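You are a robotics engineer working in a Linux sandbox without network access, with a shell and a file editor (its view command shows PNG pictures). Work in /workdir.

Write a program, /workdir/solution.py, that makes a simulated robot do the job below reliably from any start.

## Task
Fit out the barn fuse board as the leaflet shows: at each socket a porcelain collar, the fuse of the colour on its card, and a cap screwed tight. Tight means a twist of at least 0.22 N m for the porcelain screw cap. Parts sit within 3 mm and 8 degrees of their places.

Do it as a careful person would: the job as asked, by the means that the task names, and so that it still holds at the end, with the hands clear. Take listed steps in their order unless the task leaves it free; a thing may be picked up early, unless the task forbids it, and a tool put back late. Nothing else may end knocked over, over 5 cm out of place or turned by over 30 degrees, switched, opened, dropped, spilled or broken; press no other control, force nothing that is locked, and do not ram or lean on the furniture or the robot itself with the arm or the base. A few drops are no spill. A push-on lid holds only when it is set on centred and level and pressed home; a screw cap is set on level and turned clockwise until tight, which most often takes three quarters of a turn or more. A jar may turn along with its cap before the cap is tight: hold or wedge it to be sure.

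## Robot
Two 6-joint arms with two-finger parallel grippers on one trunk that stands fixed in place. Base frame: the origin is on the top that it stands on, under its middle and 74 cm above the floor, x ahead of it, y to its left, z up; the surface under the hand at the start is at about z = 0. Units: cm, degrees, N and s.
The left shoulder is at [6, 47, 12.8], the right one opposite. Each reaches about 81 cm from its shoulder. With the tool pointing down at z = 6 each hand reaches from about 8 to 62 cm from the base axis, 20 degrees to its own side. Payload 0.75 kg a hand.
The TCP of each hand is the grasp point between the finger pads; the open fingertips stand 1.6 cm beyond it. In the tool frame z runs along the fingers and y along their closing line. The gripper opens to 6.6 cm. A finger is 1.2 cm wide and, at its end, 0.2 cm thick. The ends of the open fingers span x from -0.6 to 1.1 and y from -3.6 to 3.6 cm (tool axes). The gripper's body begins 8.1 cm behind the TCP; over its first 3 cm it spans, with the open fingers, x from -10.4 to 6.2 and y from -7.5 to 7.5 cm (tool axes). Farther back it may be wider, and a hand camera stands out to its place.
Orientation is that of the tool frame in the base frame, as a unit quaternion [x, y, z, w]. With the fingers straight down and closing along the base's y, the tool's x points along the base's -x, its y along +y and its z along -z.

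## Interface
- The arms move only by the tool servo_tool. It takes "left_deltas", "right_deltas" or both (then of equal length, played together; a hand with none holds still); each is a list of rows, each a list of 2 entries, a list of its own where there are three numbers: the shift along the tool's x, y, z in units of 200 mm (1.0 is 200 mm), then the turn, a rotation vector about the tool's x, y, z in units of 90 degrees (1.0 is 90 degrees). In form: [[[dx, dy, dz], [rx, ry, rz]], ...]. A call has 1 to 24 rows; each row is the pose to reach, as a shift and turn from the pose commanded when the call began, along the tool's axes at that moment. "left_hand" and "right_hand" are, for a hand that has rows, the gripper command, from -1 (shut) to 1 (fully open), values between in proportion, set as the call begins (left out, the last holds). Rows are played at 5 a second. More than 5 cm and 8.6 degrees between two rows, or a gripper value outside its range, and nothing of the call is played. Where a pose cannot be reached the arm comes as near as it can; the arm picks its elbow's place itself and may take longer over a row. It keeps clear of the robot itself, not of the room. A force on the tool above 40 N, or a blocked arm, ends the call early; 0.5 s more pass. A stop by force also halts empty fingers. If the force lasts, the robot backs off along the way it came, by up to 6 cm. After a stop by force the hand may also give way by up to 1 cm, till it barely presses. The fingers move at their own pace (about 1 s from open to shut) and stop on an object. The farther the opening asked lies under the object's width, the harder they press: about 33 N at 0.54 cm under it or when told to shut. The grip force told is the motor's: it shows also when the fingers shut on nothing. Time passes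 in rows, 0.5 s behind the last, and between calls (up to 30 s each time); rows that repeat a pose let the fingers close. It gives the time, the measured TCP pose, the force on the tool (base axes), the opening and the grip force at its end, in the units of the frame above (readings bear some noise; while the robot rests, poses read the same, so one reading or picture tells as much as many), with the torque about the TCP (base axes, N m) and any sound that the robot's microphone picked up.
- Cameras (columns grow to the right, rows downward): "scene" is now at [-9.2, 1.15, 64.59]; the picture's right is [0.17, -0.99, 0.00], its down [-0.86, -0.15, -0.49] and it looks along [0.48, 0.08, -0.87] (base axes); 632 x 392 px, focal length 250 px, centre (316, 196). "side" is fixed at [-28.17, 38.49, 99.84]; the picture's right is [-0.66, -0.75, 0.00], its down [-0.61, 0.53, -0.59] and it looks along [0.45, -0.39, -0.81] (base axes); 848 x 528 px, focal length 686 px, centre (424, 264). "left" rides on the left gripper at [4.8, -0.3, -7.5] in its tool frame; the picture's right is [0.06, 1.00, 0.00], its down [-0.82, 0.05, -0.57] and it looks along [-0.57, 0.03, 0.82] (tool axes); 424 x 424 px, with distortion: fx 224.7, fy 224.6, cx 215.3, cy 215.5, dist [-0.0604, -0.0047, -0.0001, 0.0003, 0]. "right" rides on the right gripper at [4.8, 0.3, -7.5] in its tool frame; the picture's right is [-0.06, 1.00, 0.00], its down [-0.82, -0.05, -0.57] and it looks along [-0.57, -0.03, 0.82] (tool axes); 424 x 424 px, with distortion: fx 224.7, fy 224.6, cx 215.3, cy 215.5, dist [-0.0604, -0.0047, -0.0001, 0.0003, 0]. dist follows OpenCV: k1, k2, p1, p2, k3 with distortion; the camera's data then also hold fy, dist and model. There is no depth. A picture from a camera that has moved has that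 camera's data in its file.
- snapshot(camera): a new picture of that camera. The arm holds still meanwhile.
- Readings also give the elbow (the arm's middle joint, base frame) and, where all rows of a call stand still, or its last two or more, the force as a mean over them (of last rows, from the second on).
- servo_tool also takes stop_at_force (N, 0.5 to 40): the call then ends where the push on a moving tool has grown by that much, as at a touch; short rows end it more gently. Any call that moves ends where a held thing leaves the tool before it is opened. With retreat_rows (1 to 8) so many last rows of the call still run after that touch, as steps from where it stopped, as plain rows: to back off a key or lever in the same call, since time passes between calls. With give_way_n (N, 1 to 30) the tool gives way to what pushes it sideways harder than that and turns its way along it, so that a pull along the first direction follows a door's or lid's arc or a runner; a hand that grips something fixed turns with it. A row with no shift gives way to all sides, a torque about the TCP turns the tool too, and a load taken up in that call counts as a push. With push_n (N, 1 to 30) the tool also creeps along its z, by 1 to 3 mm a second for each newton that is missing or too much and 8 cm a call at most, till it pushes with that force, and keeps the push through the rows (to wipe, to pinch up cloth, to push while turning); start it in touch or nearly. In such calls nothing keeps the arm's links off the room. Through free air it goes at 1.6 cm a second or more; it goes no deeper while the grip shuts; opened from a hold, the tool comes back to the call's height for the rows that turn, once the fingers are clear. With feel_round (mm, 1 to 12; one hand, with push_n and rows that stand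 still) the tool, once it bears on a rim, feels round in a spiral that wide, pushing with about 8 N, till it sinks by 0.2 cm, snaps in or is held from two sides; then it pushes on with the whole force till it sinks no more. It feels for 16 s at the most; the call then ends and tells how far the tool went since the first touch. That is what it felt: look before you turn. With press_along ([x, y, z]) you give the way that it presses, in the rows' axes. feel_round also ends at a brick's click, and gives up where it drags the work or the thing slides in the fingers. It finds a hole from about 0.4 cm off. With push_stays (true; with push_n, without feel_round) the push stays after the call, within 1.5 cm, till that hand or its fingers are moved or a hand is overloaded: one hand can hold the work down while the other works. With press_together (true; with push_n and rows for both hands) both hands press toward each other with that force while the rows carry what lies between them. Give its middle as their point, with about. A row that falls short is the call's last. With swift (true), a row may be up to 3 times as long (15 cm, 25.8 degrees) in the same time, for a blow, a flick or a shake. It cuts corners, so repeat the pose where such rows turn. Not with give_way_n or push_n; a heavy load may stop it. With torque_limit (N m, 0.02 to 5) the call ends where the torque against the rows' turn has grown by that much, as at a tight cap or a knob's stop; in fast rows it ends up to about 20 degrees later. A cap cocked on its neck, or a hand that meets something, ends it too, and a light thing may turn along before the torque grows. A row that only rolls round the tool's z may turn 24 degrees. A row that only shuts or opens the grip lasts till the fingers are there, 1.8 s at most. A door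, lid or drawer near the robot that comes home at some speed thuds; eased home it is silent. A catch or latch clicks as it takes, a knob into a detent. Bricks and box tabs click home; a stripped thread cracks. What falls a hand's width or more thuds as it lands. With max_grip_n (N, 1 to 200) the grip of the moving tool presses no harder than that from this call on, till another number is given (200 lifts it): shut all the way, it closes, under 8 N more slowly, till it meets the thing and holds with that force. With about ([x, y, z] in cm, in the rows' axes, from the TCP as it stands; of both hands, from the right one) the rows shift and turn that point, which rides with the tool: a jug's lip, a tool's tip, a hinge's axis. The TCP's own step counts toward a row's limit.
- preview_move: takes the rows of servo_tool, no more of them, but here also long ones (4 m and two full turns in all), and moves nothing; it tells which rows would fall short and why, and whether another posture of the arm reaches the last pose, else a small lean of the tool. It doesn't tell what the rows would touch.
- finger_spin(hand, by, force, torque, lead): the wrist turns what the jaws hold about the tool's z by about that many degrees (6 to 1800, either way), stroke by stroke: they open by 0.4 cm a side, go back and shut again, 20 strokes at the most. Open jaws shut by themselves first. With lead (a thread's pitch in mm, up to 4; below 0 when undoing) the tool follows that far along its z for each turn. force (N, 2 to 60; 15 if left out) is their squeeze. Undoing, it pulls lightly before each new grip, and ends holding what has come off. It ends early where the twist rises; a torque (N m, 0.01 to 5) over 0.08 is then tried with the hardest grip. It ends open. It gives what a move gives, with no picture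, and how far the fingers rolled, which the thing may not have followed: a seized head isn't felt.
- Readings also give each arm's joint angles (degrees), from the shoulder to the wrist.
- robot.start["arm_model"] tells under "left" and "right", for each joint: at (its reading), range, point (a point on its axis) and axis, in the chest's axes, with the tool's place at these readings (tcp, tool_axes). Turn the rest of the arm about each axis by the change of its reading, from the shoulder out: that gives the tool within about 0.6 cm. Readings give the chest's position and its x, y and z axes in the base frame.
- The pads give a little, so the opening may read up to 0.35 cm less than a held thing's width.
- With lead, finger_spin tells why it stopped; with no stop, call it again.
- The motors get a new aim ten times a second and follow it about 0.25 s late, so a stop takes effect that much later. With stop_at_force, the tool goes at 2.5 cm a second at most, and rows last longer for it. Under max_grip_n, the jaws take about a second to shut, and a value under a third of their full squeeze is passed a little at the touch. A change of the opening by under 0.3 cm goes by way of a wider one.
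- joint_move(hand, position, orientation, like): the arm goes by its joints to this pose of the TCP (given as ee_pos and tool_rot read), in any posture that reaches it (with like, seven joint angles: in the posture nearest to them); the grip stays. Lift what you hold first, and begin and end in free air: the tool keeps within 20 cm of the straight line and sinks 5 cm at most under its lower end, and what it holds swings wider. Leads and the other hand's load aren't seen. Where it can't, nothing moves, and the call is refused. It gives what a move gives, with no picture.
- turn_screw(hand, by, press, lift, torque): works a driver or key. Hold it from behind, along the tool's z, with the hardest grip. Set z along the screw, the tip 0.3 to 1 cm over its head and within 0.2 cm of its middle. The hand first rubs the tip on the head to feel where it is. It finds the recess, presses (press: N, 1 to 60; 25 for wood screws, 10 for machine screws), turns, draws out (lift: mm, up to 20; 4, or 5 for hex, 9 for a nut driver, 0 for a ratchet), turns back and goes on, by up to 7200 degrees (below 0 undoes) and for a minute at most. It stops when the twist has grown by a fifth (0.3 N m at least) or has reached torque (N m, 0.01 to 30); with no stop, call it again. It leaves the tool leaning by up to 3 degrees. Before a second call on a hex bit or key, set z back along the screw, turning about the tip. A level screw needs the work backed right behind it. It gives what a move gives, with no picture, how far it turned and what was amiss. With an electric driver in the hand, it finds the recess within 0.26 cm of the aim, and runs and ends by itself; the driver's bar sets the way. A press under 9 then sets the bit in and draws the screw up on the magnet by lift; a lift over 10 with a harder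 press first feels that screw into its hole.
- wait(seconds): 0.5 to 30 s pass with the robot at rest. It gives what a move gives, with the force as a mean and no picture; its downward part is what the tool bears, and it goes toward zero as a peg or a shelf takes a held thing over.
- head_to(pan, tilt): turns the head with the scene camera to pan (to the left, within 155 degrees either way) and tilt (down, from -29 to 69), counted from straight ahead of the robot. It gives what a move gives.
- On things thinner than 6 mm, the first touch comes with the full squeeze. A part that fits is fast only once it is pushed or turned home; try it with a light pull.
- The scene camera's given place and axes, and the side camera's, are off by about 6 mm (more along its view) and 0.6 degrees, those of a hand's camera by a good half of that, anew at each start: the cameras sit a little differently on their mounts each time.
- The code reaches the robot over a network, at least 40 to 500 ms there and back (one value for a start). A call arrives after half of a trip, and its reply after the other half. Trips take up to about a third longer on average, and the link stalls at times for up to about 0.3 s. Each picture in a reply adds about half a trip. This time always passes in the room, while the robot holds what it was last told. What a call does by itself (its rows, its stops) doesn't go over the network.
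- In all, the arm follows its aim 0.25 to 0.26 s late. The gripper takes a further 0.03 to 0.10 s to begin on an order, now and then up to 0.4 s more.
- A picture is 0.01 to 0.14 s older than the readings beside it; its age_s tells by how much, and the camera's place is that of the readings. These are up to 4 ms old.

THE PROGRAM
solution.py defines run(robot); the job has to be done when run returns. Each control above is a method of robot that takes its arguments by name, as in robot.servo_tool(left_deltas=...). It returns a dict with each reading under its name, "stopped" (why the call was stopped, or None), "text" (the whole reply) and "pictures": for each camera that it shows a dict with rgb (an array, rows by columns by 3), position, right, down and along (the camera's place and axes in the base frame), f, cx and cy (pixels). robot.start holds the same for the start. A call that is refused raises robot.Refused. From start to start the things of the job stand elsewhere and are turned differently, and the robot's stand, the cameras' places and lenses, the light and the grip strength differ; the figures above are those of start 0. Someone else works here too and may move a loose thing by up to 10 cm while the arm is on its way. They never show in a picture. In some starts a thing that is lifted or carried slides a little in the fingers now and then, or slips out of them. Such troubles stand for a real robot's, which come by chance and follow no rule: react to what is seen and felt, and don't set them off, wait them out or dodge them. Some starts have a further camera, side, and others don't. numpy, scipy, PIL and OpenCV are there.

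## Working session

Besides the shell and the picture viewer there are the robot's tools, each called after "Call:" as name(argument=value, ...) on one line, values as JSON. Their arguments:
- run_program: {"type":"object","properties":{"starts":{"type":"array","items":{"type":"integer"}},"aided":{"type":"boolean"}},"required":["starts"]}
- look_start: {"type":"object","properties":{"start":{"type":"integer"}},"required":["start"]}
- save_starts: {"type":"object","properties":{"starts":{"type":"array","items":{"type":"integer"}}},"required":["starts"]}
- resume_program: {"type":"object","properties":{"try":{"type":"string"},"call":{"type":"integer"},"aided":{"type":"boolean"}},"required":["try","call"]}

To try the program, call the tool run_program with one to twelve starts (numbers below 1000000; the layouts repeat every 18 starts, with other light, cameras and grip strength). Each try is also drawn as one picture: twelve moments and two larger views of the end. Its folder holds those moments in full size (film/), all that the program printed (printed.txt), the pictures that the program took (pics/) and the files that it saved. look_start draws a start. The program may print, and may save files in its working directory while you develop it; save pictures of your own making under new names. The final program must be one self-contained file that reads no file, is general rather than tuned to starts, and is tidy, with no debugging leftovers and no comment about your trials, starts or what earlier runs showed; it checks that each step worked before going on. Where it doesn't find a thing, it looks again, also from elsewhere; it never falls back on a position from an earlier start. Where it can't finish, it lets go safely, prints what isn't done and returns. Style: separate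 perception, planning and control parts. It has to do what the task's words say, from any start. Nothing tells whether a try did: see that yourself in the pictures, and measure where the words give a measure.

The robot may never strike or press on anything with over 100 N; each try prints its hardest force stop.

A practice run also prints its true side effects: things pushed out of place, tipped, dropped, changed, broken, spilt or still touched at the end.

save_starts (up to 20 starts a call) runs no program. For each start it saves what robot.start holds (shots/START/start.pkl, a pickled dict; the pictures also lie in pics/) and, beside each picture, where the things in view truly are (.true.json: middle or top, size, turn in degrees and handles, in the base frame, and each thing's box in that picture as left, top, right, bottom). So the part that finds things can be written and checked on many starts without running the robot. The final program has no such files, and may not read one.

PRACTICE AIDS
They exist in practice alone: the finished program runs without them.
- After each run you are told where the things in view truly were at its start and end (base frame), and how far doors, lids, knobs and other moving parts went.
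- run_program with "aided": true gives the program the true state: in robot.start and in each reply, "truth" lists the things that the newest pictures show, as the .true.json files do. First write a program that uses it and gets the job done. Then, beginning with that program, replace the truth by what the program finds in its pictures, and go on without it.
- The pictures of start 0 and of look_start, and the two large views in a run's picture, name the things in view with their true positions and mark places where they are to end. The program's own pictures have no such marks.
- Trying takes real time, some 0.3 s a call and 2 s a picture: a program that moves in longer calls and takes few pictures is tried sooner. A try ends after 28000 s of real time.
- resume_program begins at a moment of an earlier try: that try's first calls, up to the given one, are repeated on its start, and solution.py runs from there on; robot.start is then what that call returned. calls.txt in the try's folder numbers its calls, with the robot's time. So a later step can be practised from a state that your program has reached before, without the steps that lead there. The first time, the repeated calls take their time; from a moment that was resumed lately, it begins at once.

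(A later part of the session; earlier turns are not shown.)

View /workdir/v/a.png

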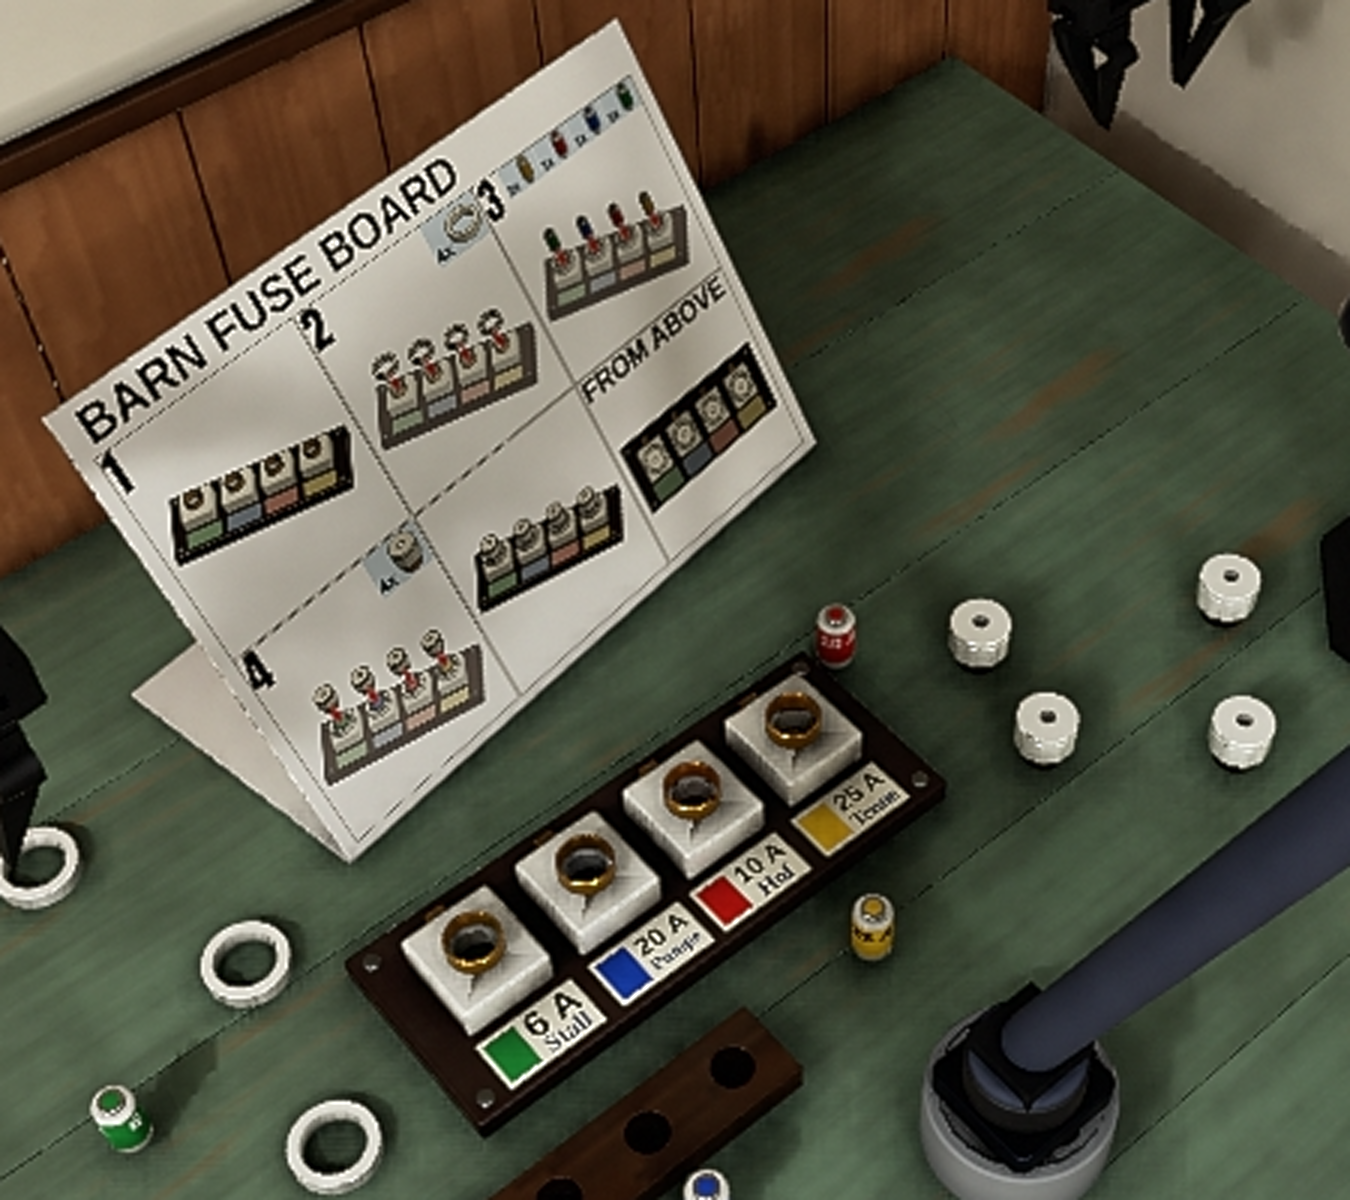

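View /workdir/v/b.png

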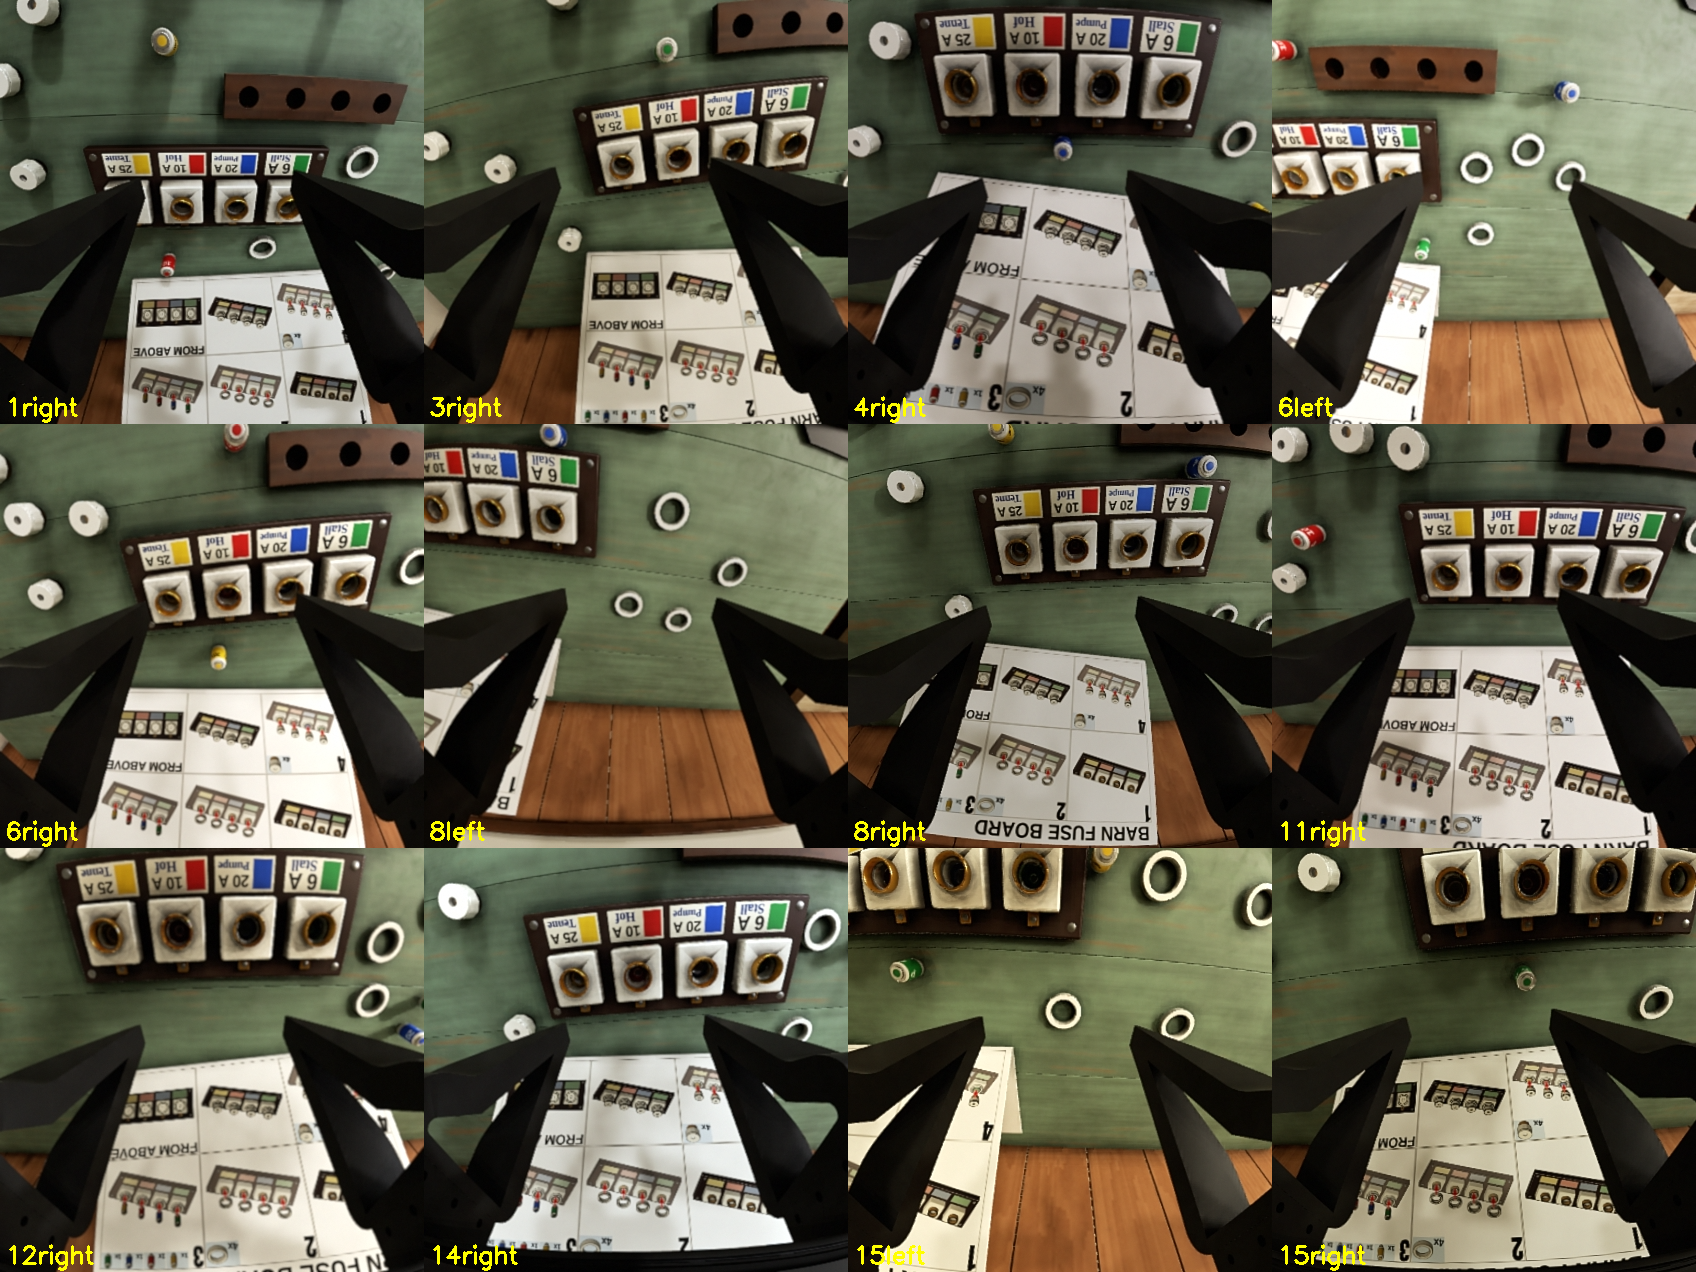

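Call:
look_start(start=1)

```text
clock: 0.0
left_ee_pos: [31.7, 27.27, 25.36]
left_tool_rot: [0.002, 1.0, 0.004, -0.004]
left_contact_force: [0.2, 1.0, -0.2]
left_ft_torque: [0.02, 0.02, 0.0]
left_opening: 6.6
left_grip_force: 0.2
left_joint angles: [37.5, -6.2, 0.0, 92.2, 0.0, 94.7, 37.3]
left_elbow: [8.0, 45.5, 43.14]
right_ee_pos: [28.91, -0.63, 23.21]
right_tool_rot: [-0.002, 1.0, -0.003, -0.002]
right_contact_force: [-0.3, -0.2, 0.5]
right_ft_torque: [0.01, -0.04, 0.0]
right_opening: 6.59
right_grip_force: 0.0
right_joint angles: [63.7, 41.5, 0.0, 25.2, 0.0, 113.8, 63.5]
right_elbow: [16.8, -25.32, 31.55]
chest position: [-0.01, -0.01, 12.81]
chest axes: [[1.0, 0.0, 0.0], [0.0, 1.0, 0.0], [0.0, 0.0, 1.0]]
head pan, tilt: [4.7, 50.4]
pictures: runs/002_start1/pics/000_scene.png, runs/002_start1/pics/000_right.png, runs/002_start1/pics/000_left.png, runs/002_start1/pics/000_side.png
```

View /workdir/runs/002_start1/pics/000_right.png

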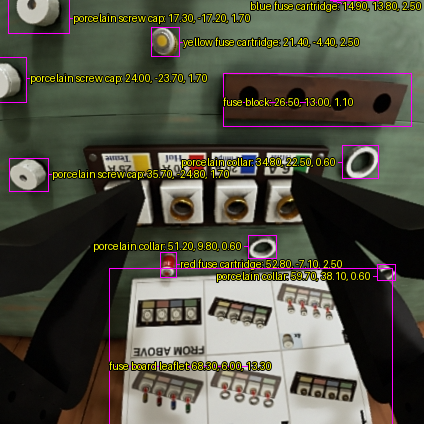

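View /workdir/runs/002_start1/pics/000_side.png

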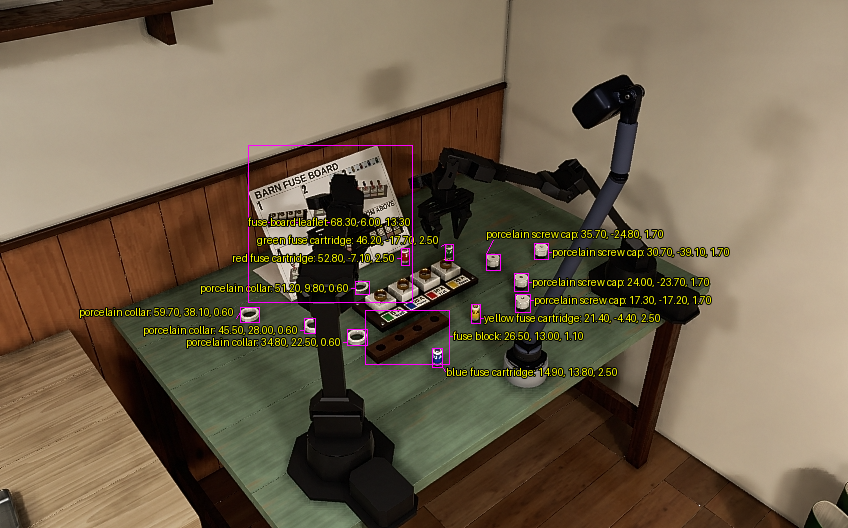

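```bash
cd /workdir; cat shots/1/pics/000_right.true.json; echo; cat shots/1/pics/000_side.true.json | head -c 600; ls -R runs; python3 -c "
import pickle,numpy as np
for i in range(18):
    s=pickle.load(open(f'shots/{i}/start.pkl','rb'))
    p=s['pictures']
    print(i,p['left']['f'],p['left']['cx'],p['left']['dist'][:2],p['right']['rgb'].shape,p['side']['position'],p['side']['f'],p['side']['rgb'].shape, s['arm_model']['left']['point'][1], s['arm_model']['right']['point'][1])
"
```

```text
{"time_s": 0.0, "things": [{"name": "porcelain collar", "centre": [34.8, 22.5, 0.6], "size": [4.7, 4.7, 1.1], "yaw": 89.0, "tilt": 0, "foot_top_z": [0.0, 1.1], "box": [342, 145, 378, 178]}, {"name": "green fuse cartridge", "centre": [46.2, -17.7, 2.5], "size": [2.2, 2.2, 5.0], "yaw": 149.0, "tilt": 0, "foot_top_z": [0.0, 5.0]}, {"name": "porcelain collar", "centre": [45.5, 28.0, 0.6], "size": [4.7, 4.7, 1.1], "yaw": 123.0, "tilt": 0, "foot_top_z": [0.0, 1.1]}, {"name": "blue fuse cartridge", "centre": [14.9, 13.8, 2.5], "size": [2.2, 2.2, 5.0], "yaw": -47.0, "tilt": 0, "foot_top_z": [0.0, 5.0], "box": [330, -35, 378, 0]}, {"name": "porcelain collar", "centre": [51.2, 9.8, 0.6], "size": [4.7, 4.7, 1.1], "yaw": 145.0, "tilt": 0, "foot_top_z": [0.0, 1.1], "box": [248, 235, 276, 258]}, {"name": "red fuse cartridge", "centre": [52.8, -7.1, 2.5], "size": [2.2, 2.2, 5.0], "yaw": -143.0, "tilt": 0, "foot_top_z": [0.0, 5.0], "box": [160, 252, 176, 277]}, {"name": "porcelain collar", "centre": [59.7, 38.1, 0.6], "size": [4.7, 4.7, 1.1], "yaw": 62.0, "tilt": 0, "foot_top_z": [0.0, 1.1], "box": [377, 264, 395, 280]}, {"name": "yellow fuse cartridge", "centre": [21.4, -4.4, 2.5], "size": [2.2, 2.2, 5.0], "yaw": 124.0, "tilt": 0, "foot_top_z": [0.0, 5.0], "box": [151, 27, 179, 56]}, {"name": "porcelain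 screw cap", "centre": [17.3, -17.2, 1.7], "size": [3.5, 3.5, 3.5], "yaw": 44.0, "tilt": 0, "foot_top_z": [0.0, 3.5], "box": [8, -24, 69, 33]}, {"name": "porcelain screw cap", "centre": [24.0, -23.7, 1.7], "size": [3.5, 3.5, 3.5], "yaw": -45.0, "tilt": 0, "foot_top_z": [0.0, 3.5], "box": [-24, 57, 26, 102]}, {"name": "porcelain screw cap", "centre": [35.7, -24.8, 1.7], "size": [3.5, 3.5, 3.5], "yaw": 26.0, "tilt": 0, "foot_top_z": [0.0, 3.5], "box": [9, 158, 48, 191]}, {"name": "porcelain screw cap", "centre": [30.7, -39.1, 1.7], "size": [3.5, 3.5, 3.5], "yaw": 23.0, "tilt": 0, "foot_top_z": [0.0, 3.5]}, {"name": "fuse block", "centre": [26.5, 13.0, 1.1], "size": [22.4, 4.8, 2.2], "yaw": -90.0, "tilt": 0, "foot_top_z": [0.0, 2.2], "box": [223, 73, 411, 126]}, {"name": "fuse board leaflet", "centre": [68.3, 6.0, 13.3], "size": [42.0, 19.3, 26.5], "yaw": -88.0, "tilt": 0, "foot_top_z": [0.0, 26.5], "box": [109, 268, 392, 465]}]}
{"time_s": 0.0, "things": [{"name": "porcelain collar", "centre": [34.8, 22.5, 0.6], "size": [4.7, 4.7, 1.1], "yaw": 89.0, "tilt": 0, "foot_top_z": [0.0, 1.1], "box": [347, 329, 367, 345]}, {"name": "green fuse cartridge", "centre": [46.2, -17.7, 2.5], "size": [2.2, 2.2, 5.0], "yaw": 149.0, "tilt": 0, "foot_top_z": [0.0, 5.0], "box": [445, 244, 453, 260]}, {"name": "porcelain collar", "centre": [45.5, 28.0, 0.6], "size": [4.7, 4.7, 1.1], "yaw": 123.0, "tilt": 0, "foot_top_z": [0.0, 1.1], "box": [304, 318, 315, 333]}, {"name": "blue fuse cartridge", "centre": [14.9, 13.8, 2.5], "size": [2.2, 2.runs:
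002_start1

runs/002_start1:
pics

runs/002_start1/pics:
000_left.json
000_left.png
000_right.json
000_right.png
000_scene.json
000_scene.png
000_side.json
000_side.png
0 224.7 215.3 [-0.0604 -0.0047] (424, 424, 3) [-28.17  38.49  99.84] 685.8 (528, 848, 3) [6.0, 47.0, 0.0] [6.0, -47.0, 0.0]
1 224.7 215.3 [-0.0604 -0.0047] (424, 424, 3) [-80.14  98.16 114.84] 725.3 (528, 848, 3) [6.0, 47.0, 0.0] [6.0, -47.0, 0.0]
2 224.7 215.3 [-0.0604 -0.0047] (424, 424, 3) [-31.64  45.    86.7 ] 707.7 (528, 848, 3) [6.0, 47.0, 0.0] [6.0, -47.0, 0.0]
3 224.7 215.3 [-0.0604 -0.0047] (424, 424, 3) [-21.89  90.2  101.56] 725.3 (528, 848, 3) [6.0, 47.0, 0.0] [6.0, -47.0, 0.0]
4 224.7 215.3 [-0.0604 -0.0047] (424, 424, 3) [-1.26 74.18 79.43] 559.9 (528, 848, 3) [6.0, 47.0, 0.0] [6.0, -47.0, 0.0]
5 224.7 215.3 [-0.0604 -0.0047] (424, 424, 3) [-27.19 -47.65  81.78] 631.6 (528, 848, 3) [6.0, 47.0, 0.0] [6.0, -47.0, 0.0]
6 224.7 215.3 [-0.0604 -0.0047] (424, 424, 3) [ 67.21 -51.96  80.04] 531.4 (528, 848, 3) [6.0, 47.0, 0.0] [6.0, -47.0, 0.0]
7 224.7 215.3 [-0.0604 -0.0047] (424, 424, 3) [ -8.04 -55.96  93.97] 633.9 (528, 848, 3) [6.0, 47.0, 0.0] [6.0, -47.0, 0.0]
8 224.7 215.3 [-0.0604 -0.0047] (424, 424, 3) [-38.73 -39.85  67.2 ] 684.3 (528, 848, 3) [6.0, 47.0, 0.0] [6.0, -47.0, 0.0]
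9 224.7 215.3 [-0.0604 -0.0047] (424, 424, 3) [-52.32  60.2  115.49] 725.3 (528, 848, 3) [6.0, 47.0, 0.0] [6.0, -47.0, 0.0]
10 224.7 215.3 [-0.0604 -0.0047] (424, 424, 3) [-42.24 -52.67  74.61] 680.5 (528, 848, 3) [6.0, 47.0, 0.0] [6.0, -47.0, 0.0]
11 224.7 215.3 [-0.0604 -0.0047] (424, 424, 3) [-33.48 -60.43 108.34] 725.3 (528, 848, 3) [6.0, 47.0, 0.0] [6.0, -47.0, 0.0]
12 224.7 215.3 [-0.0604 -0.0047] (424, 424, 3) [-36.66  46.16  78.66] 702.9 (528, 848, 3) [6.0, 47.0, 0.0] [6.0, -47.0, 0.0]
13 224.7 215.3 [-0.0604 -0.0047] (424, 424, 3) [-29.83  40.45  85.93] 580.1 (528, 848, 3) [6.0, 47.0, 0.0] [6.0, -47.0, 0.0]
14 224.7 215.3 [-0.0604 -0.0047] (424, 424, 3) [ 56.77 -69.4   66.18] 694.6 (528, 848, 3) [6.0, 47.0, 0.0] [6.0, -47.0, 0.0]
15 224.7 215.3 [-0.0604 -0.0047] (424, 424, 3) [-21.79  65.22  66.6 ] 725.3 (528, 848, 3) [6.0, 47.0, 0.0] [6.0, -47.0, 0.0]
16 224.7 215.3 [-0.0604 -0.0047] (424, 424, 3) [-11.01  38.8   90.24] 677.1 (528, 848, 3) [6.0, 47.0, 0.0] [6.0, -47.0, 0.0]
17 224.7 215.3 [-0.0604 -0.0047] (424, 424, 3) [-52.95  81.19  84.97] 725.3 (528, 848, 3) [6.0, 47.0, 0.0] [6.0, -47.0, 0.0]
```

```bash
cd /workdir; mkdir -p dev; cat > dev/e0.py <<'EOF'
import pickle,json,numpy as np,cv2
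from scipy.optimize import least_squares
from scipy.spatial.transform import Rotation as Rot
np.set_printoptions(precision=2,suppress=True,linewidth=200)
def proj(P,R,t,p):
    q=(P-t)@R
    x=q[:,:2]/q[:,2:]
    if 'dist' in p:
        r2=(x**2).sum(1,keepdims=True); x=x*(1+p['dist'][0]*r2+p['dist'][1]*r2**2)
    return x*p['f']+[p['cx'],p['cy']]
a=np.linspace(0,2*np.pi,48)
for cam in ('left','right','scene'):
  for i in range(18):
    s=pickle.load(open(f'shots/{i}/start.pkl','rb')); p=s['pictures'][cam]
    R=np.stack([p['right'],p['down'],p['along']],1); t=p['position']
    th=[x for x in json.load(open(f'shots/{i}/pics/000_{cam}.true.json'))['things'] if 'box' in x and x['size'][0]<6]
    H,W=p['rgb'].shape[:2]
    th=[x for x in th if x['box'][0]>0 and x['box'][1]>0 and x['box'][2]<W-1 and x['box'][3]<H-1]
    if len(th)<4: continue
    def res(v):
        R2=Rot.from_rotvec(v[:3]).as_matrix()@R; t2=t+v[3:]
        o=[]
        for x in th:
            r=x['size'][0]/2
            P=np.vstack([np.stack([x['centre'][0]+r*np.cos(a),x['centre'][1]+r*np.sin(a),0*a+z],1) for z in x['foot_top_z']])
            u=proj(P,R2,t2,p); o+=list(np.r_[u.min(0),u.max(0)]-x['box'])
        return np.array(o)
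    r=least_squares(res,np.zeros(6),loss='cauchy')
    dR=Rot.from_rotvec(r.x[:3]).as_matrix()
    if cam!='scene':
        tcp=np.array(s[cam+'_ee_pos']); d=t+r.x[3:]+dR@(tcp-t)-tcp
        print(cam,i,len(th),'rot',np.degrees(r.x[:3]),'dcam',r.x[3:],'dtcp',d,'res',np.median(abs(r.fun)).round(2),np.array(s[cam+'_joint angles']))
    else: print(cam,i,len(th),'rot',np.degrees(r.x[:3]),'dcam',r.x[3:],np.median(abs(r.fun)).round(2))
EOF
python3 dev/e0.py
```

```text
left 0 5 rot [ 1.33 -0.54  1.23] dcam [-0.05 -0.21 -0.92] dtcp [ 0.    0.07 -0.87] res 0.41 [ 23.3 -17.9   0.  100.6   0.   98.1  23.1]
left 3 4 rot [-1.48 -0.55 -2.38] dcam [-0.71  1.57 -0.25] dtcp [-0.63  1.18 -0.21] res 0.28 [24.2 -5.3  0.  87.4 -0.1 98.7 24.1]
left 4 4 rot [-0.23  1.66 -0.32] dcam [ 0.19 -0.88 -0.22] dtcp [-0.03 -0.94 -0.36] res 0.5 [20.2 -8.1  0.  89.1 -0.1 99.8 20.1]
left 5 4 rot [ 0.05 -2.82 -1.56] dcam [-0.71  0.82 -0.24] dtcp [-0.34  0.7  -0.  ] res 0.38 [28.1 -2.3  0.  92.   0.  91.1 28. ]
left 6 6 rot [ 0.57  0.04 -0.39] dcam [-0.21  0.16 -0.16] dtcp [-0.22  0.2  -0.16] res 0.41 [50.1  5.8  0.  75.8 -0.1 99.2 49.9]
left 7 4 rot [ 1.35 -1.82  2.03] dcam [-1.04 -0.13 -0.95] dtcp [-0.82  0.22 -0.78] res 0.28 [  5.7  -4.1   0.   81.5  -0.1 103.5   5.6]
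left 8 4 rot [ 2.15 -4.47  4.68] dcam [-0.29 -0.96 -0.97] dtcp [ 0.24 -0.26 -0.56] res 0.29 [ 49.1  -2.2   0.   81.3   0.  101.8  48.9]
left 9 5 rot [ 1.7  -1.85 -0.21] dcam [ 0.9   1.16 -1.12] dtcp [ 1.14  1.36 -0.94] res 0.26 [ 35.4 -15.3   0.   80.1   0.  115.9  35.4]
left 11 6 rot [-2.62 -0.35  1.49] dcam [-0.31  0.64 -0.32] dtcp [-0.27  0.43 -0.3 ] res 0.65 [ 37.3  -3.5   0.   72.7   0.  111.5  37.2]
left 12 6 rot [4.37 1.58 0.25] dcam [ 1.22 -0.88  0.21] dtcp [ 1.01 -0.28  0.14] res 0.39 [ 24.1 -14.5   0.   89.6   0.  105.7  23.9]
left 13 5 rot [-1.32 -1.66 -2.35] dcam [-0.45  0.33  0.07] dtcp [-0.23 -0.05  0.21] res 0.28 [ 24.  -19.8   0.   89.5  -0.1 110.9  24. ]
left 14 6 rot [ 0.73 -1.93  0.34] dcam [-1.55 -0.32 -0.33] dtcp [-1.3  -0.19 -0.16] res 0.54 [40.2  5.5  0.  82.6  0.1 92.8 39.9]
left 16 6 rot [ 2.55 -1.71 -2.64] dcam [-0.03 -1.41 -0.96] dtcp [ 0.2 -1.3 -0.8] res 0.38 [23.5 -6.5  0.  90.2 -0.1 97.2 23.4]
left 17 4 rot [-2.51  3.34  0.74] dcam [ 0.13 -0.23  0.69] dtcp [-0.32 -0.51  0.41] res 0.47 [40.9  8.3  0.  78.9  0.2 93.7 40.7]
right 1 6 rot [3.5  0.45 4.06] dcam [-0.74 -0.48 -0.07] dtcp [-0.8   0.31 -0.1 ] res 0.49 [ 63.7  41.5   0.   25.2   0.  113.8  63.5]
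right 4 4 rot [2.26 7.05 3.25] dcam [ 2.24 -0.7   0.14] dtcp [ 1.28 -0.15 -0.39] res 0.61 [ 63.8  42.9   0.   23.1   0.1 114.9  63.5]
right 6 4 rot [ 0.48  0.18 -3.11] dcam [-0.79 -0.52  0.02] dtcp [-0.84 -0.72  0.  ] res 0.4 [ 53.7  26.2   0.   52.6   0.  102.3  53.5]
right 8 4 rot [ 0.04 -0.35  0.39] dcam [-0.16  0.75 -0.3 ] dtcp [-0.11  0.79 -0.27] res 0.45 [ 61.7  28.9   0.   39.    0.  113.   61.4]
right 14 4 rot [ 0.5   0.4  -2.15] dcam [-0.63  1.16  0.88] dtcp [-0.7   1.06  0.85] res 0.51 [ 53.6  25.8   0.   53.2   0.1 102.1  53.4]
right 16 7 rot [-1.55 -1.71 -0.86] dcam [-0.44 -0.44 -0.43] dtcp [-0.22 -0.72 -0.27] res 0.65 [ 62.   32.4   0.   32.6   0.1 115.9  61.7]
right 17 6 rot [2.18 0.91 1.3 ] dcam [-0.05 -1.28 -0.21] dtcp [-0.16 -0.88 -0.29] res 0.56 [ 60.5  17.    0.   59.    0.1 104.9  60.2]
scene 0 12 rot [ 0.08  0.17 -0.38] dcam [ 0.11 -0.62 -0.28] 0.46
scene 1 10 rot [ 0.65  1.05 -0.64] dcam [ 1.01 -0.01 -0.16] 0.53
scene 2 12 rot [ 0.76  0.54 -0.02] dcam [0.71 0.2  0.82] 0.35
scene 3 12 rot [ 0.83 -0.16 -0.03] dcam [0.32 0.05 0.51] 0.5
scene 4 12 rot [ 0.17  1.39 -0.03] dcam [1.63 0.06 0.17] 0.46
scene 5 12 rot [-0.51  0.28  0.19] dcam [0.82 0.14 0.41] 0.52
scene 6 12 rot [0.04 0.23 0.34] dcam [ 0.46 -0.89  1.42] 0.36
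scene 7 12 rot [ 0.42  0.1  -0.17] dcam [-0.25  0.41  0.36] 0.45
scene 8 12 rot [ 0.4  -0.08 -0.02] dcam [ 1.17 -0.3  -0.45] 0.54
scene 9 12 rot [ 0.06  1.08 -0.23] dcam [ 0.78  0.34 -0.67] 0.6
scene 10 12 rot [0.28 0.52 0.43] dcam [ 0.95  0.38 -0.13] 0.45
scene 11 12 rot [ 0.14  0.06 -0.26] dcam [-0.07 -0.18 -1.09] 0.52
scene 12 12 rot [-0.01 -0.44 -0.13] dcam [ 0.62 -0.03 -0.43] 0.56
scene 13 12 rot [ 0.23  0.5  -0.16] dcam [-0.02 -0.22 -0.29] 0.44
scene 14 12 rot [0.68 0.66 0.34] dcam [-0.21 -0.98 -0.46] 0.36
scene 15 12 rot [ 0.35 -0.31  0.39] dcam [-0.22 -0.61  0.13] 0.36
scene 16 12 rot [0.58 0.38 0.26] dcam [-0.35 -0.75  0.94] 0.48
scene 17 12 rot [0.45 0.95 0.06] dcam [ 0.06  0.25 -0.37] 0.37
```

```bash
cd /workdir; cat > solution.py <<'EOF'
import numpy as np, pickle, time, os, sys
from scipy.spatial.transform import Rotation as Rot
np.set_printoptions(precision=2,suppress=True,linewidth=200)
LOG=[]
def down(yaw=0,pitch=0):
    return Rot.from_euler('z',yaw,degrees=True)*Rot.from_euler('y',180-pitch,degrees=True)
class Arm:
    def __init__(s,robot,side):
        s.r=robot;s.side=side;s.last=robot.start
        s.cp,s.cR=s.pose()
    def pose(s):
        return np.array(s.last[s.side+'_ee_pos']),Rot.from_quat(s.last[s.side+'_tool_rot'])
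    def go(s,p,R,step=2.5,ast=7,hold=0,tag='',**kw):
        p=np.array(p,float)
        d=s.cR.inv().apply(p-s.cp); w=(s.cR.inv()*R).as_rotvec(degrees=True)
        n=int(max(1,np.ceil(np.linalg.norm(d)/step),np.ceil(np.linalg.norm(w)/ast)))
        rows=[[list(d*k/n/20),list(w*k/n/90)] for k in range(1,n+1)]
        rows+=[rows[-1]]*hold
        t=time.time()
        s.last=s.r.servo_tool(**{s.side+'_deltas':rows},**kw)
        s.cp,s.cR=p,R
        mp,mR=s.pose()
        print(tag,n,'clk',s.last['clock'],'real %.2f'%(time.time()-t),'err',mp-p,(mR*R.inv()).as_rotvec(degrees=True),'F',s.last[s.side+'_contact_force'],s.last['stopped'],list(s.last.get('pictures',{})))
        LOG.append((tag,dict(s.last)))
    def snap(s,tag):
        t=time.time()
        r=s.r.snapshot(camera=s.side); LOG.append((tag,dict(r)))
        print('snap real %.2f'%(time.time()-t),r.get('clock'),list(r))
def run(robot):
    print(os.getcwd(),os.listdir('.'),[x for x in dir(robot)])
    a=Arm(robot,'right')
    a.go([33,-3,18],down(0),tag='a'); print(a.last['text'])
    a.snap('s')
    a.go([36,-5,13],down(0),tag='b')
    a.go([37,-8,10],down(0),tag='c')
    a.go([37,-8,10],down(0),tag='c2')
    for k in range(5): a.go([37,-8+0.1*(k+1),10],down(0),tag='small')
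    for k in range(5): a.go([37,-7.5-0.1*(k+1),10],down(0),tag='small')
    a.go([37,-8,12],down(60),tag='d')
    a.go([34,-8,12],down(60,25),tag='e')
    a.go([32,-24,14],down(30,0),tag='f')
    a.go([35.7,-24.8,7],down(30,0),tag='g')
    a.go([35.7,-24.8,12],down(30,0),tag='h')
    a.go([21.4,-6,12],down(60,0),tag='i')
    a.go([21.4,-4.4,8],down(60,0),tag='j')
    a.go([21.4,-4.4,14],down(60,0),tag='k')
    print(robot.preview_move(right_deltas=[[[-1,0,0],[0,0,0]]])['text'])
    pickle.dump(LOG,open('log.pkl','wb'))
EOF
```

```text
(no output)
```

Call:
run_program(starts=[1], aided=true)

```text
start 1: the program ran to its end; ended at 32 s after 24 calls; force stops 0; side effects: none; picture: runs/003_start1/film.png
truly, at the start (base frame, cm): porcelain collar middle [34.8, 22.5, 0.6], turned 89.0 degrees; green fuse cartridge middle [46.2, -17.7, 2.5], turned 149.0 degrees; porcelain collar middle [45.5, 28.0, 0.6], turned 123.0 degrees; blue fuse cartridge middle [14.9, 13.8, 2.5], turned -47.0 degrees; porcelain collar middle [51.2, 9.8, 0.6], turned 145.0 degrees; red fuse cartridge middle [52.8, -7.1, 2.5], turned -143.0 degrees; porcelain collar middle [59.7, 38.1, 0.6], turned 62.0 degrees; yellow fuse cartridge middle [21.4, -4.4, 2.5], turned 124.0 degrees; porcelain screw cap middle [17.3, -17.2, 1.7], turned 44.0 degrees; porcelain screw cap middle [24.0, -23.7, 1.7], turned -45.0 degrees; porcelain screw cap middle [35.7, -24.8, 1.7], turned 26.0 degrees; porcelain screw cap middle [30.7, -39.1, 1.7], turned 23.0 degrees; fuse block middle [26.5, 13.0, 1.1], turned -90.0 degrees; fuse board leaflet middle [68.3, 6.0, 13.3], turned -88.0 degrees
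truly, at the end (base frame, cm): porcelain collar middle [34.8, 22.5, 0.6], turned 89.0 degrees; green fuse cartridge middle [46.2, -17.7, 2.5], turned 149.0 degrees; porcelain collar middle [45.5, 28.0, 0.6], turned 123.0 degrees; blue fuse cartridge middle [14.9, 13.8, 2.5], turned -47.0 degrees; porcelain collar middle [51.2, 9.8, 0.6], turned 145.0 degrees; red fuse cartridge middle [52.8, -7.1, 2.5], turned -143.0 degrees; porcelain collar middle [59.7, 38.1, 0.6], turned 62.0 degrees; yellow fuse cartridge middle [21.4, -4.4, 2.5], turned 124.0 degrees; porcelain screw cap middle [17.3, -17.2, 1.7], turned 44.0 degrees; porcelain screw cap middle [24.0, -23.7, 1.7], turned -45.0 degrees; porcelain screw cap middle [35.7, -24.8, 1.7], turned 26.0 degrees; porcelain screw cap middle [30.7, -39.1, 1.7], turned 23.0 degrees; fuse block middle [26.5, 13.0, 1.1], turned -90.0 degrees; fuse board leaflet middle [68.3, 6.0, 13.3], turned -88.0 degrees
5.5, 0.0, 48.2, 0.1, 97.4, 58.4]
right_elbow: [17.46, -27.99, 33.76]
right joints allow a turn about the tool's z of: [110.0, -230.0]
chest position: [-0.01, -0.01, 12.81]
chest axes: [[1.0, 0.0, 0.0], [0.0, 1.0, 0.0], [0.0, 0.0, 1.0]]
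head pan, tilt: [4.7, 50.4]
snap real 1.31 None ['stopped', 'text', 'taken', 'truth', 'pictures']
b 3 clk 3.5 real 1.54 err [-0.08 -0.02 -0.63] [-0.57  0.34 -0.  ] F [7.6, 9.2, 1.6] None []
c 2 clk 4.8 real 1.13 err [-0.04  0.03 -0.83] [-0.8   0.57 -0.  ] F [7.4, 10.2, 0.0] None []
c2 1 clk 5.9 real 1.02 err [-0.09 -0.08 -0.86] [-0.69  0.57 -0.  ] F [7.3, 9.8, 0.3] None []
small 1 clk 7.0 real 1.51 err [-0.09 -0.18 -0.84] [-0.69  0.57 -0.  ] F [3.1, 2.6, -2.1] None []
small 1 clk 8.0 real 1.05 err [-0.1  -0.28 -0.81] [-0.69  0.57 -0.  ] F [0.1, -0.7, -3.4] None []
small 1 clk 9.1 real 0.96 err [-0.01 -0.25 -0.53] [-0.46  0.46  0.11] F [-3.1, -3.4, -3.1] None []
small 1 clk 10.2 real 1.01 err [ 0.03 -0.31 -0.4 ] [-0.34  0.46  0.11] F [-3.2, -5.4, -2.4] None []
small 1 clk 11.2 real 0.94 err [ 0.06 -0.25 -0.22] [-0.23  0.23 -0.  ] F [-3.6, -5.8, -2.2] None []
small 1 clk 12.3 real 1.58 err [ 0.06 -0.13 -0.2 ] [-0.11  0.23  0.11] F [-1.7, -3.1, -1.7] None []
small 1 clk 13.4 real 1.01 err [ 0.06 -0.03 -0.2 ] [-0.11  0.23  0.11] F [-0.1, 0.7, -1.8] None []
small 1 clk 14.4 real 1.04 err [ 0.05  0.07 -0.2 ] [-0.11  0.23  0.11] F [4.5, 5.6, 0.3] None []
small 1 clk 15.5 real 1.00 err [ 0.04  0.16 -0.2 ] [-0.11  0.23  0.11] F [4.6, 6.3, 0.9] None []
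small 1 clk 16.5 real 1.01 err [-0.04  0.17 -0.34] [-0.34  0.34  0.11] F [5.0, 6.7, 0.5] None []
d 9 clk 19.2 real 3.11 err [-0.17 -0.15 -1.12] [-0.99  1.02 -0.1 ] F [-0.1, -0.7, -4.5] None []
e 4 clk 21.0 real 1.73 err [ 0.18 -0.19 -0.52] [-0.65  0.63 -0.05] F [4.3, 6.7, -0.8] None []
f 7 clk 23.2 real 2.16 err [ 0.08  0.37 -0.15] [0.55 0.15 0.27] F [5.8, 4.8, -0.4] None []
g 4 clk 24.9 real 2.14 err [-0.09  0.27  0.6 ] [ 0.92 -0.35  0.27] F [0.5, 0.8, 2.5] None []
h 2 clk 26.2 real 1.20 err [-0.48  0.05 -0.83] [-0.05  1.06  0.27] F [0.0, 0.2, -3.4] None []
i 10 clk 29.1 real 2.65 err [-0.1  -0.38  0.11] [ 0.21 -0.14 -0.25] F [-1.8, -7.4, -2.0] None []
j 2 clk 30.3 real 1.71 err [ 0.   -0.38  0.17] [-0.16  0.04 -0.25] F [-2.0, -7.5, 0.2] None []
k 3 clk 31.8 real 1.40 err [ 0.01 -0.24 -1.07] [-1.    0.35 -0.25] F [-0.3, -0.6, -3.0] None []
right hand would fall short: row 1 (row 1: the arm is stretched; short by 8.6 cm and 0.0 degrees; no clear posture reaches the last pose from here)
```

```bash
cd /workdir; ls -R runs/003_start1 | head -60; head -30 runs/003_start1/printed.txt; cat runs/003_start1/calls.txt | cut -c1-200 | head
```

```text
runs/003_start1:
calls.txt
film
film.png
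log.pkl
pics
printed.txt
solution.py

runs/003_start1/film:
00_0s.png
01_6s.png
02_6s.png
03_11s.png
04_11s.png
05_17s.png
06_17s.png
07_23s.png
08_23s.png
09_29s.png
10_29s.png
11_32s.png

runs/003_start1/pics:
000_left.json
000_left.png
000_right.json
000_right.png
000_scene.json
000_scene.png
000_side.json
000_side.png
002_right.json
002_right.png
/workdir/runs/003_start1 ['.link', 'solution.py', 'printed.txt', 'pics'] ['Refused', '__class__', '__delattr__', '__dict__', '__dir__', '__doc__', '__eq__', '__firstlineno__', '__format__', '__ge__', '__getattr__', '__getattribute__', '__getstate__', '__gt__', '__hash__', '__init__', '__init_subclass__', '__le__', '__lt__', '__module__', '__ne__', '__new__', '__reduce__', '__reduce_ex__', '__repr__', '__setattr__', '__sizeof__', '__static_attributes__', '__str__', '__subclasshook__', '__weakref__', '_answer', '_n', 'start']
a 3 clk 1.5 real 1.50 err [-0.08  0.14 -0.93] [-1.03  0.57  0.11] F [8.9, 14.1, 2.8] None []
clock: 1.5
left_ee_pos: [31.7, 27.27, 25.36]
left_tool_rot: [0.002, 1.0, 0.004, -0.004]
left_contact_force: [-0.7, 0.3, -1.1]
left_ft_torque: [-0.1, -0.17, 0.02]
left_opening: 6.6
left_grip_force: 0.0
left_joint angles: [37.5, -6.1, 0.0, 92.2, 0.0, 94.7, 37.3]
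left_elbow: [8.0, 45.5, 43.14]
right_ee_pos: [32.92, -2.86, 17.07]
right_tool_rot: [-0.001, 1.0, -0.009, -0.005]
right_contact_force: [8.9, 14.1, 2.8]
right_ft_torque: [-0.13, 0.14, 0.0]
right_opening: 6.59
right_grip_force: 0.1
right_joint angles: [58.6, 35.5, 0.0, 48.2, 0.1, 97.4, 58.4]
right_elbow: [17.46, -27.99, 33.76]
right joints allow a turn about the tool's z of: [110.0, -230.0]
chest position: [-0.01, -0.01, 12.81]
chest axes: [[1.0, 0.0, 0.0], [0.0, 1.0, 0.0], [0.0, 0.0, 1.0]]
head pan, tilt: [4.7, 50.4]
snap real 1.31 None ['stopped', 'text', 'taken', 'truth', 'pictures']
b 3 clk 3.5 real 1.54 err [-0.08 -0.02 -0.63] [-0.57  0.34 -0.  ] F [7.6, 9.2, 1.6] None []
c 2 clk 4.8 real 1.13 err [-0.04  0.03 -0.83] [-0.8   0.57 -0.  ] F [7.4, 10.2, 0.0] None []
c2 1 clk 5.9 real 1.02 err [-0.09 -0.08 -0.86] [-0.69  0.57 -0.  ] F [7.3, 9.8, 0.3] None []
small 1 clk 7.0 real 1.51 err [-0.09 -0.18 -0.84] [-0.69  0.57 -0.  ] F [3.1, 2.6, -2.1] None []
small 1 clk 8.0 real 1.05 err [-0.1  -0.28 -0.81] [-0.69  0.57 -0.  ] F [0.1, -0.7, -3.4] None []
small 1 clk 9.1 real 0.96 err [-0.01 -0.25 -0.53] [-0.46  0.46  0.11] F [-3.1, -3.4, -3.1] None []
1 1.5 s servo_tool
2 1.9 s snapshot
3 3.5 s servo_tool
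4 4.8 s servo_tool
5 5.9 s servo_tool
6 7.0 s servo_tool
7 8.0 s servo_tool
8 9.1 s servo_tool
9 10.2 s servo_tool
10 11.2 s servo_tool
```

View /workdir/runs/003_start1/film.png

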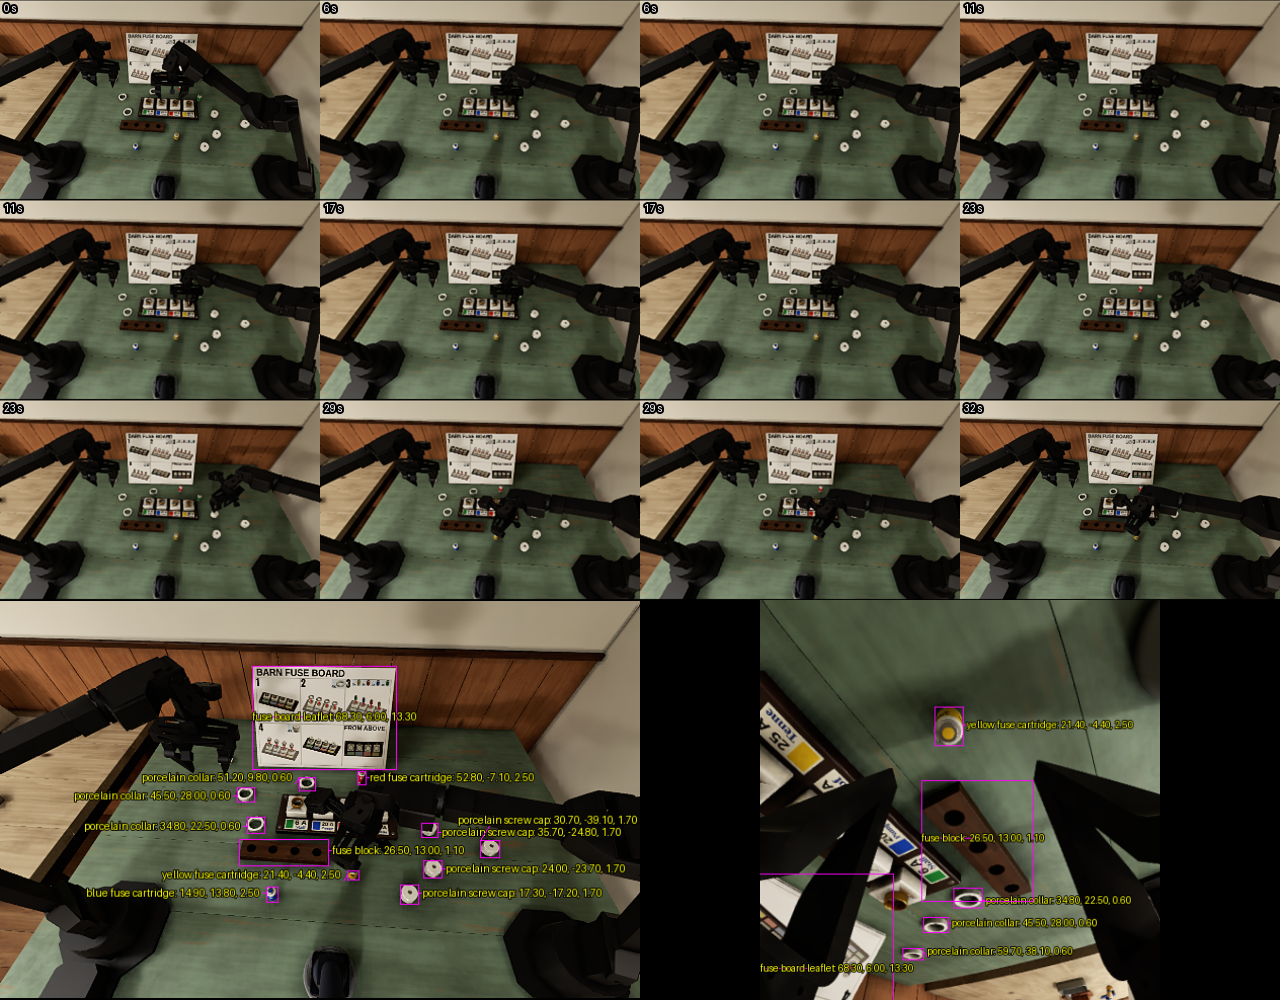

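```bash
cd /workdir; cat > dev/xl.py <<'EOF'
import numpy as np, pickle, time, os, sys
from scipy.spatial.transform import Rotation as Rot
np.set_printoptions(precision=2,suppress=True,linewidth=200)
LOG=[]
def down(yaw=0,pitch=0):
    return Rot.from_euler('z',yaw,degrees=True)*Rot.from_euler('y',180-pitch,degrees=True)
class Arm:
    def __init__(s,robot,side):
        s.r=robot;s.side=side;s.last=robot.start
        s.cp,s.cR=s.pose()
    def pose(s):
        return np.array(s.last[s.side+'_ee_pos']),Rot.from_quat(s.last[s.side+'_tool_rot'])
    def go(s,p,R,step=2.5,ast=7,hold=0,tag='',snap=False,**kw):
        p=np.array(p,float)
        d=s.cR.inv().apply(p-s.cp); w=(s.cR.inv()*R).as_rotvec(degrees=True)
        n=int(max(1,np.ceil(np.linalg.norm(d)/step),np.ceil(np.linalg.norm(w)/ast)))
        rows=[[list(d*k/n/20),list(w*k/n/90)] for k in range(1,n+1)]
        rows+=[rows[-1]]*hold
        s.last=s.r.servo_tool(**{s.side+'_deltas':rows},**kw)
        s.cp,s.cR=p,R
        mp,mR=s.pose()
        print(tag,n,'clk',s.last['clock'],'err',mp-p,(mR*R.inv()).as_rotvec(degrees=True),'F',s.last[s.side+'_contact_force'],s.last[s.side+'_opening'],s.last['stopped'])
        e=dict(tag=tag,side=s.side,cp=p,cR=R.as_matrix(),r=dict(s.last))
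        if snap: e['pic']=s.r.snapshot(camera=s.side)
        LOG.append(e)
def dump(robot): pickle.dump((dict(robot.start),LOG),open('log.pkl','wb'))
EOF
cat > solution.py <<'EOF'
import sys; sys.path.insert(0,'/workdir/dev')
from xl import *
def run(robot):
    th=robot.start['truth']
    blk=[t for t in th if t['name']=='fuse block'][0]['centre']
    bx,by=blk[0]+12,blk[1]-13
    a=Arm(robot,'right'); l=Arm(robot,'left')
    a.go([bx,by-25,20],down(0),snap=True)
    for dx,dy,z,yaw,pit in [(-2,-4,20,0,0),(-2,-6,14,0,0),(0,-9,11,0,0),(0,-4,11,0,0),(0,-9,12,45,0),(0,-9,12,90,0),(-3,-9,12,90,25),(-3,-9,12,30,25),(-3,-6,11,0,30),(-3,-6,16,0,-15),(3,-9,16,-30,0)]:
        a.go([bx+dx,by+dy,z],down(yaw,pit),snap=True,tag='board')
    caps=[t['centre'] for t in th if 'cap' in t['name']]
    c=sorted(caps,key=lambda c:-c[0])[0]
    a.go([c[0],c[1],14],down(0,0),snap=True,tag='cap')
    a.go([c[0],c[1],7],down(0,0),snap=True,tag='cap')
    a.go([c[0],c[1],6],down(0,35),snap=True,tag='cap')
    a.go([c[0],c[1],15],down(0,0),snap=True,tag='cap')
    for dx,dy,z,yaw,pit in [(-2,8,20,0,0),(-2,6,14,0,0),(0,9,11,0,0),(0,9,12,-45,0),(0,9,12,-90,0),(-3,6,12,-60,30),(-3,0,12,-60,30)]:
        l.go([bx+dx,by+dy,z],down(yaw,pit),snap=True,tag='board')
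    cols=[t['centre'] for t in th if 'collar' in t['name']]
    c=sorted(cols,key=lambda c:c[0])[0]
    l.go([c[0],c[1],14],down(0,0),snap=True,tag='col')
    l.go([c[0],c[1],5],down(0,0),snap=True,tag='col')
    l.go([c[0],c[1],5],down(0,35),snap=True,tag='col')
    l.go([c[0],c[1],14],down(0,0),snap=True,tag='col')
    c=[t['centre'] for t in th if 'fuse c' in t['name'] and t['centre'][1]>10][0]
    l.go([c[0],c[1],14],down(-45,0),snap=True,tag='fuse')
    l.go([c[0],c[1],8.5],down(-45,0),snap=True,tag='fuse')
    l.go([c[0],c[1],8],down(-45,35),snap=True,tag='fuse')
    for g in (0.5,0,-0.5,-1):
        l.go([c[0],c[1],14],down(-45,0),snap=True,tag='grip',left_hand=g,hold=3)
    dump(robot)
EOF
```

```text
(no output)
```

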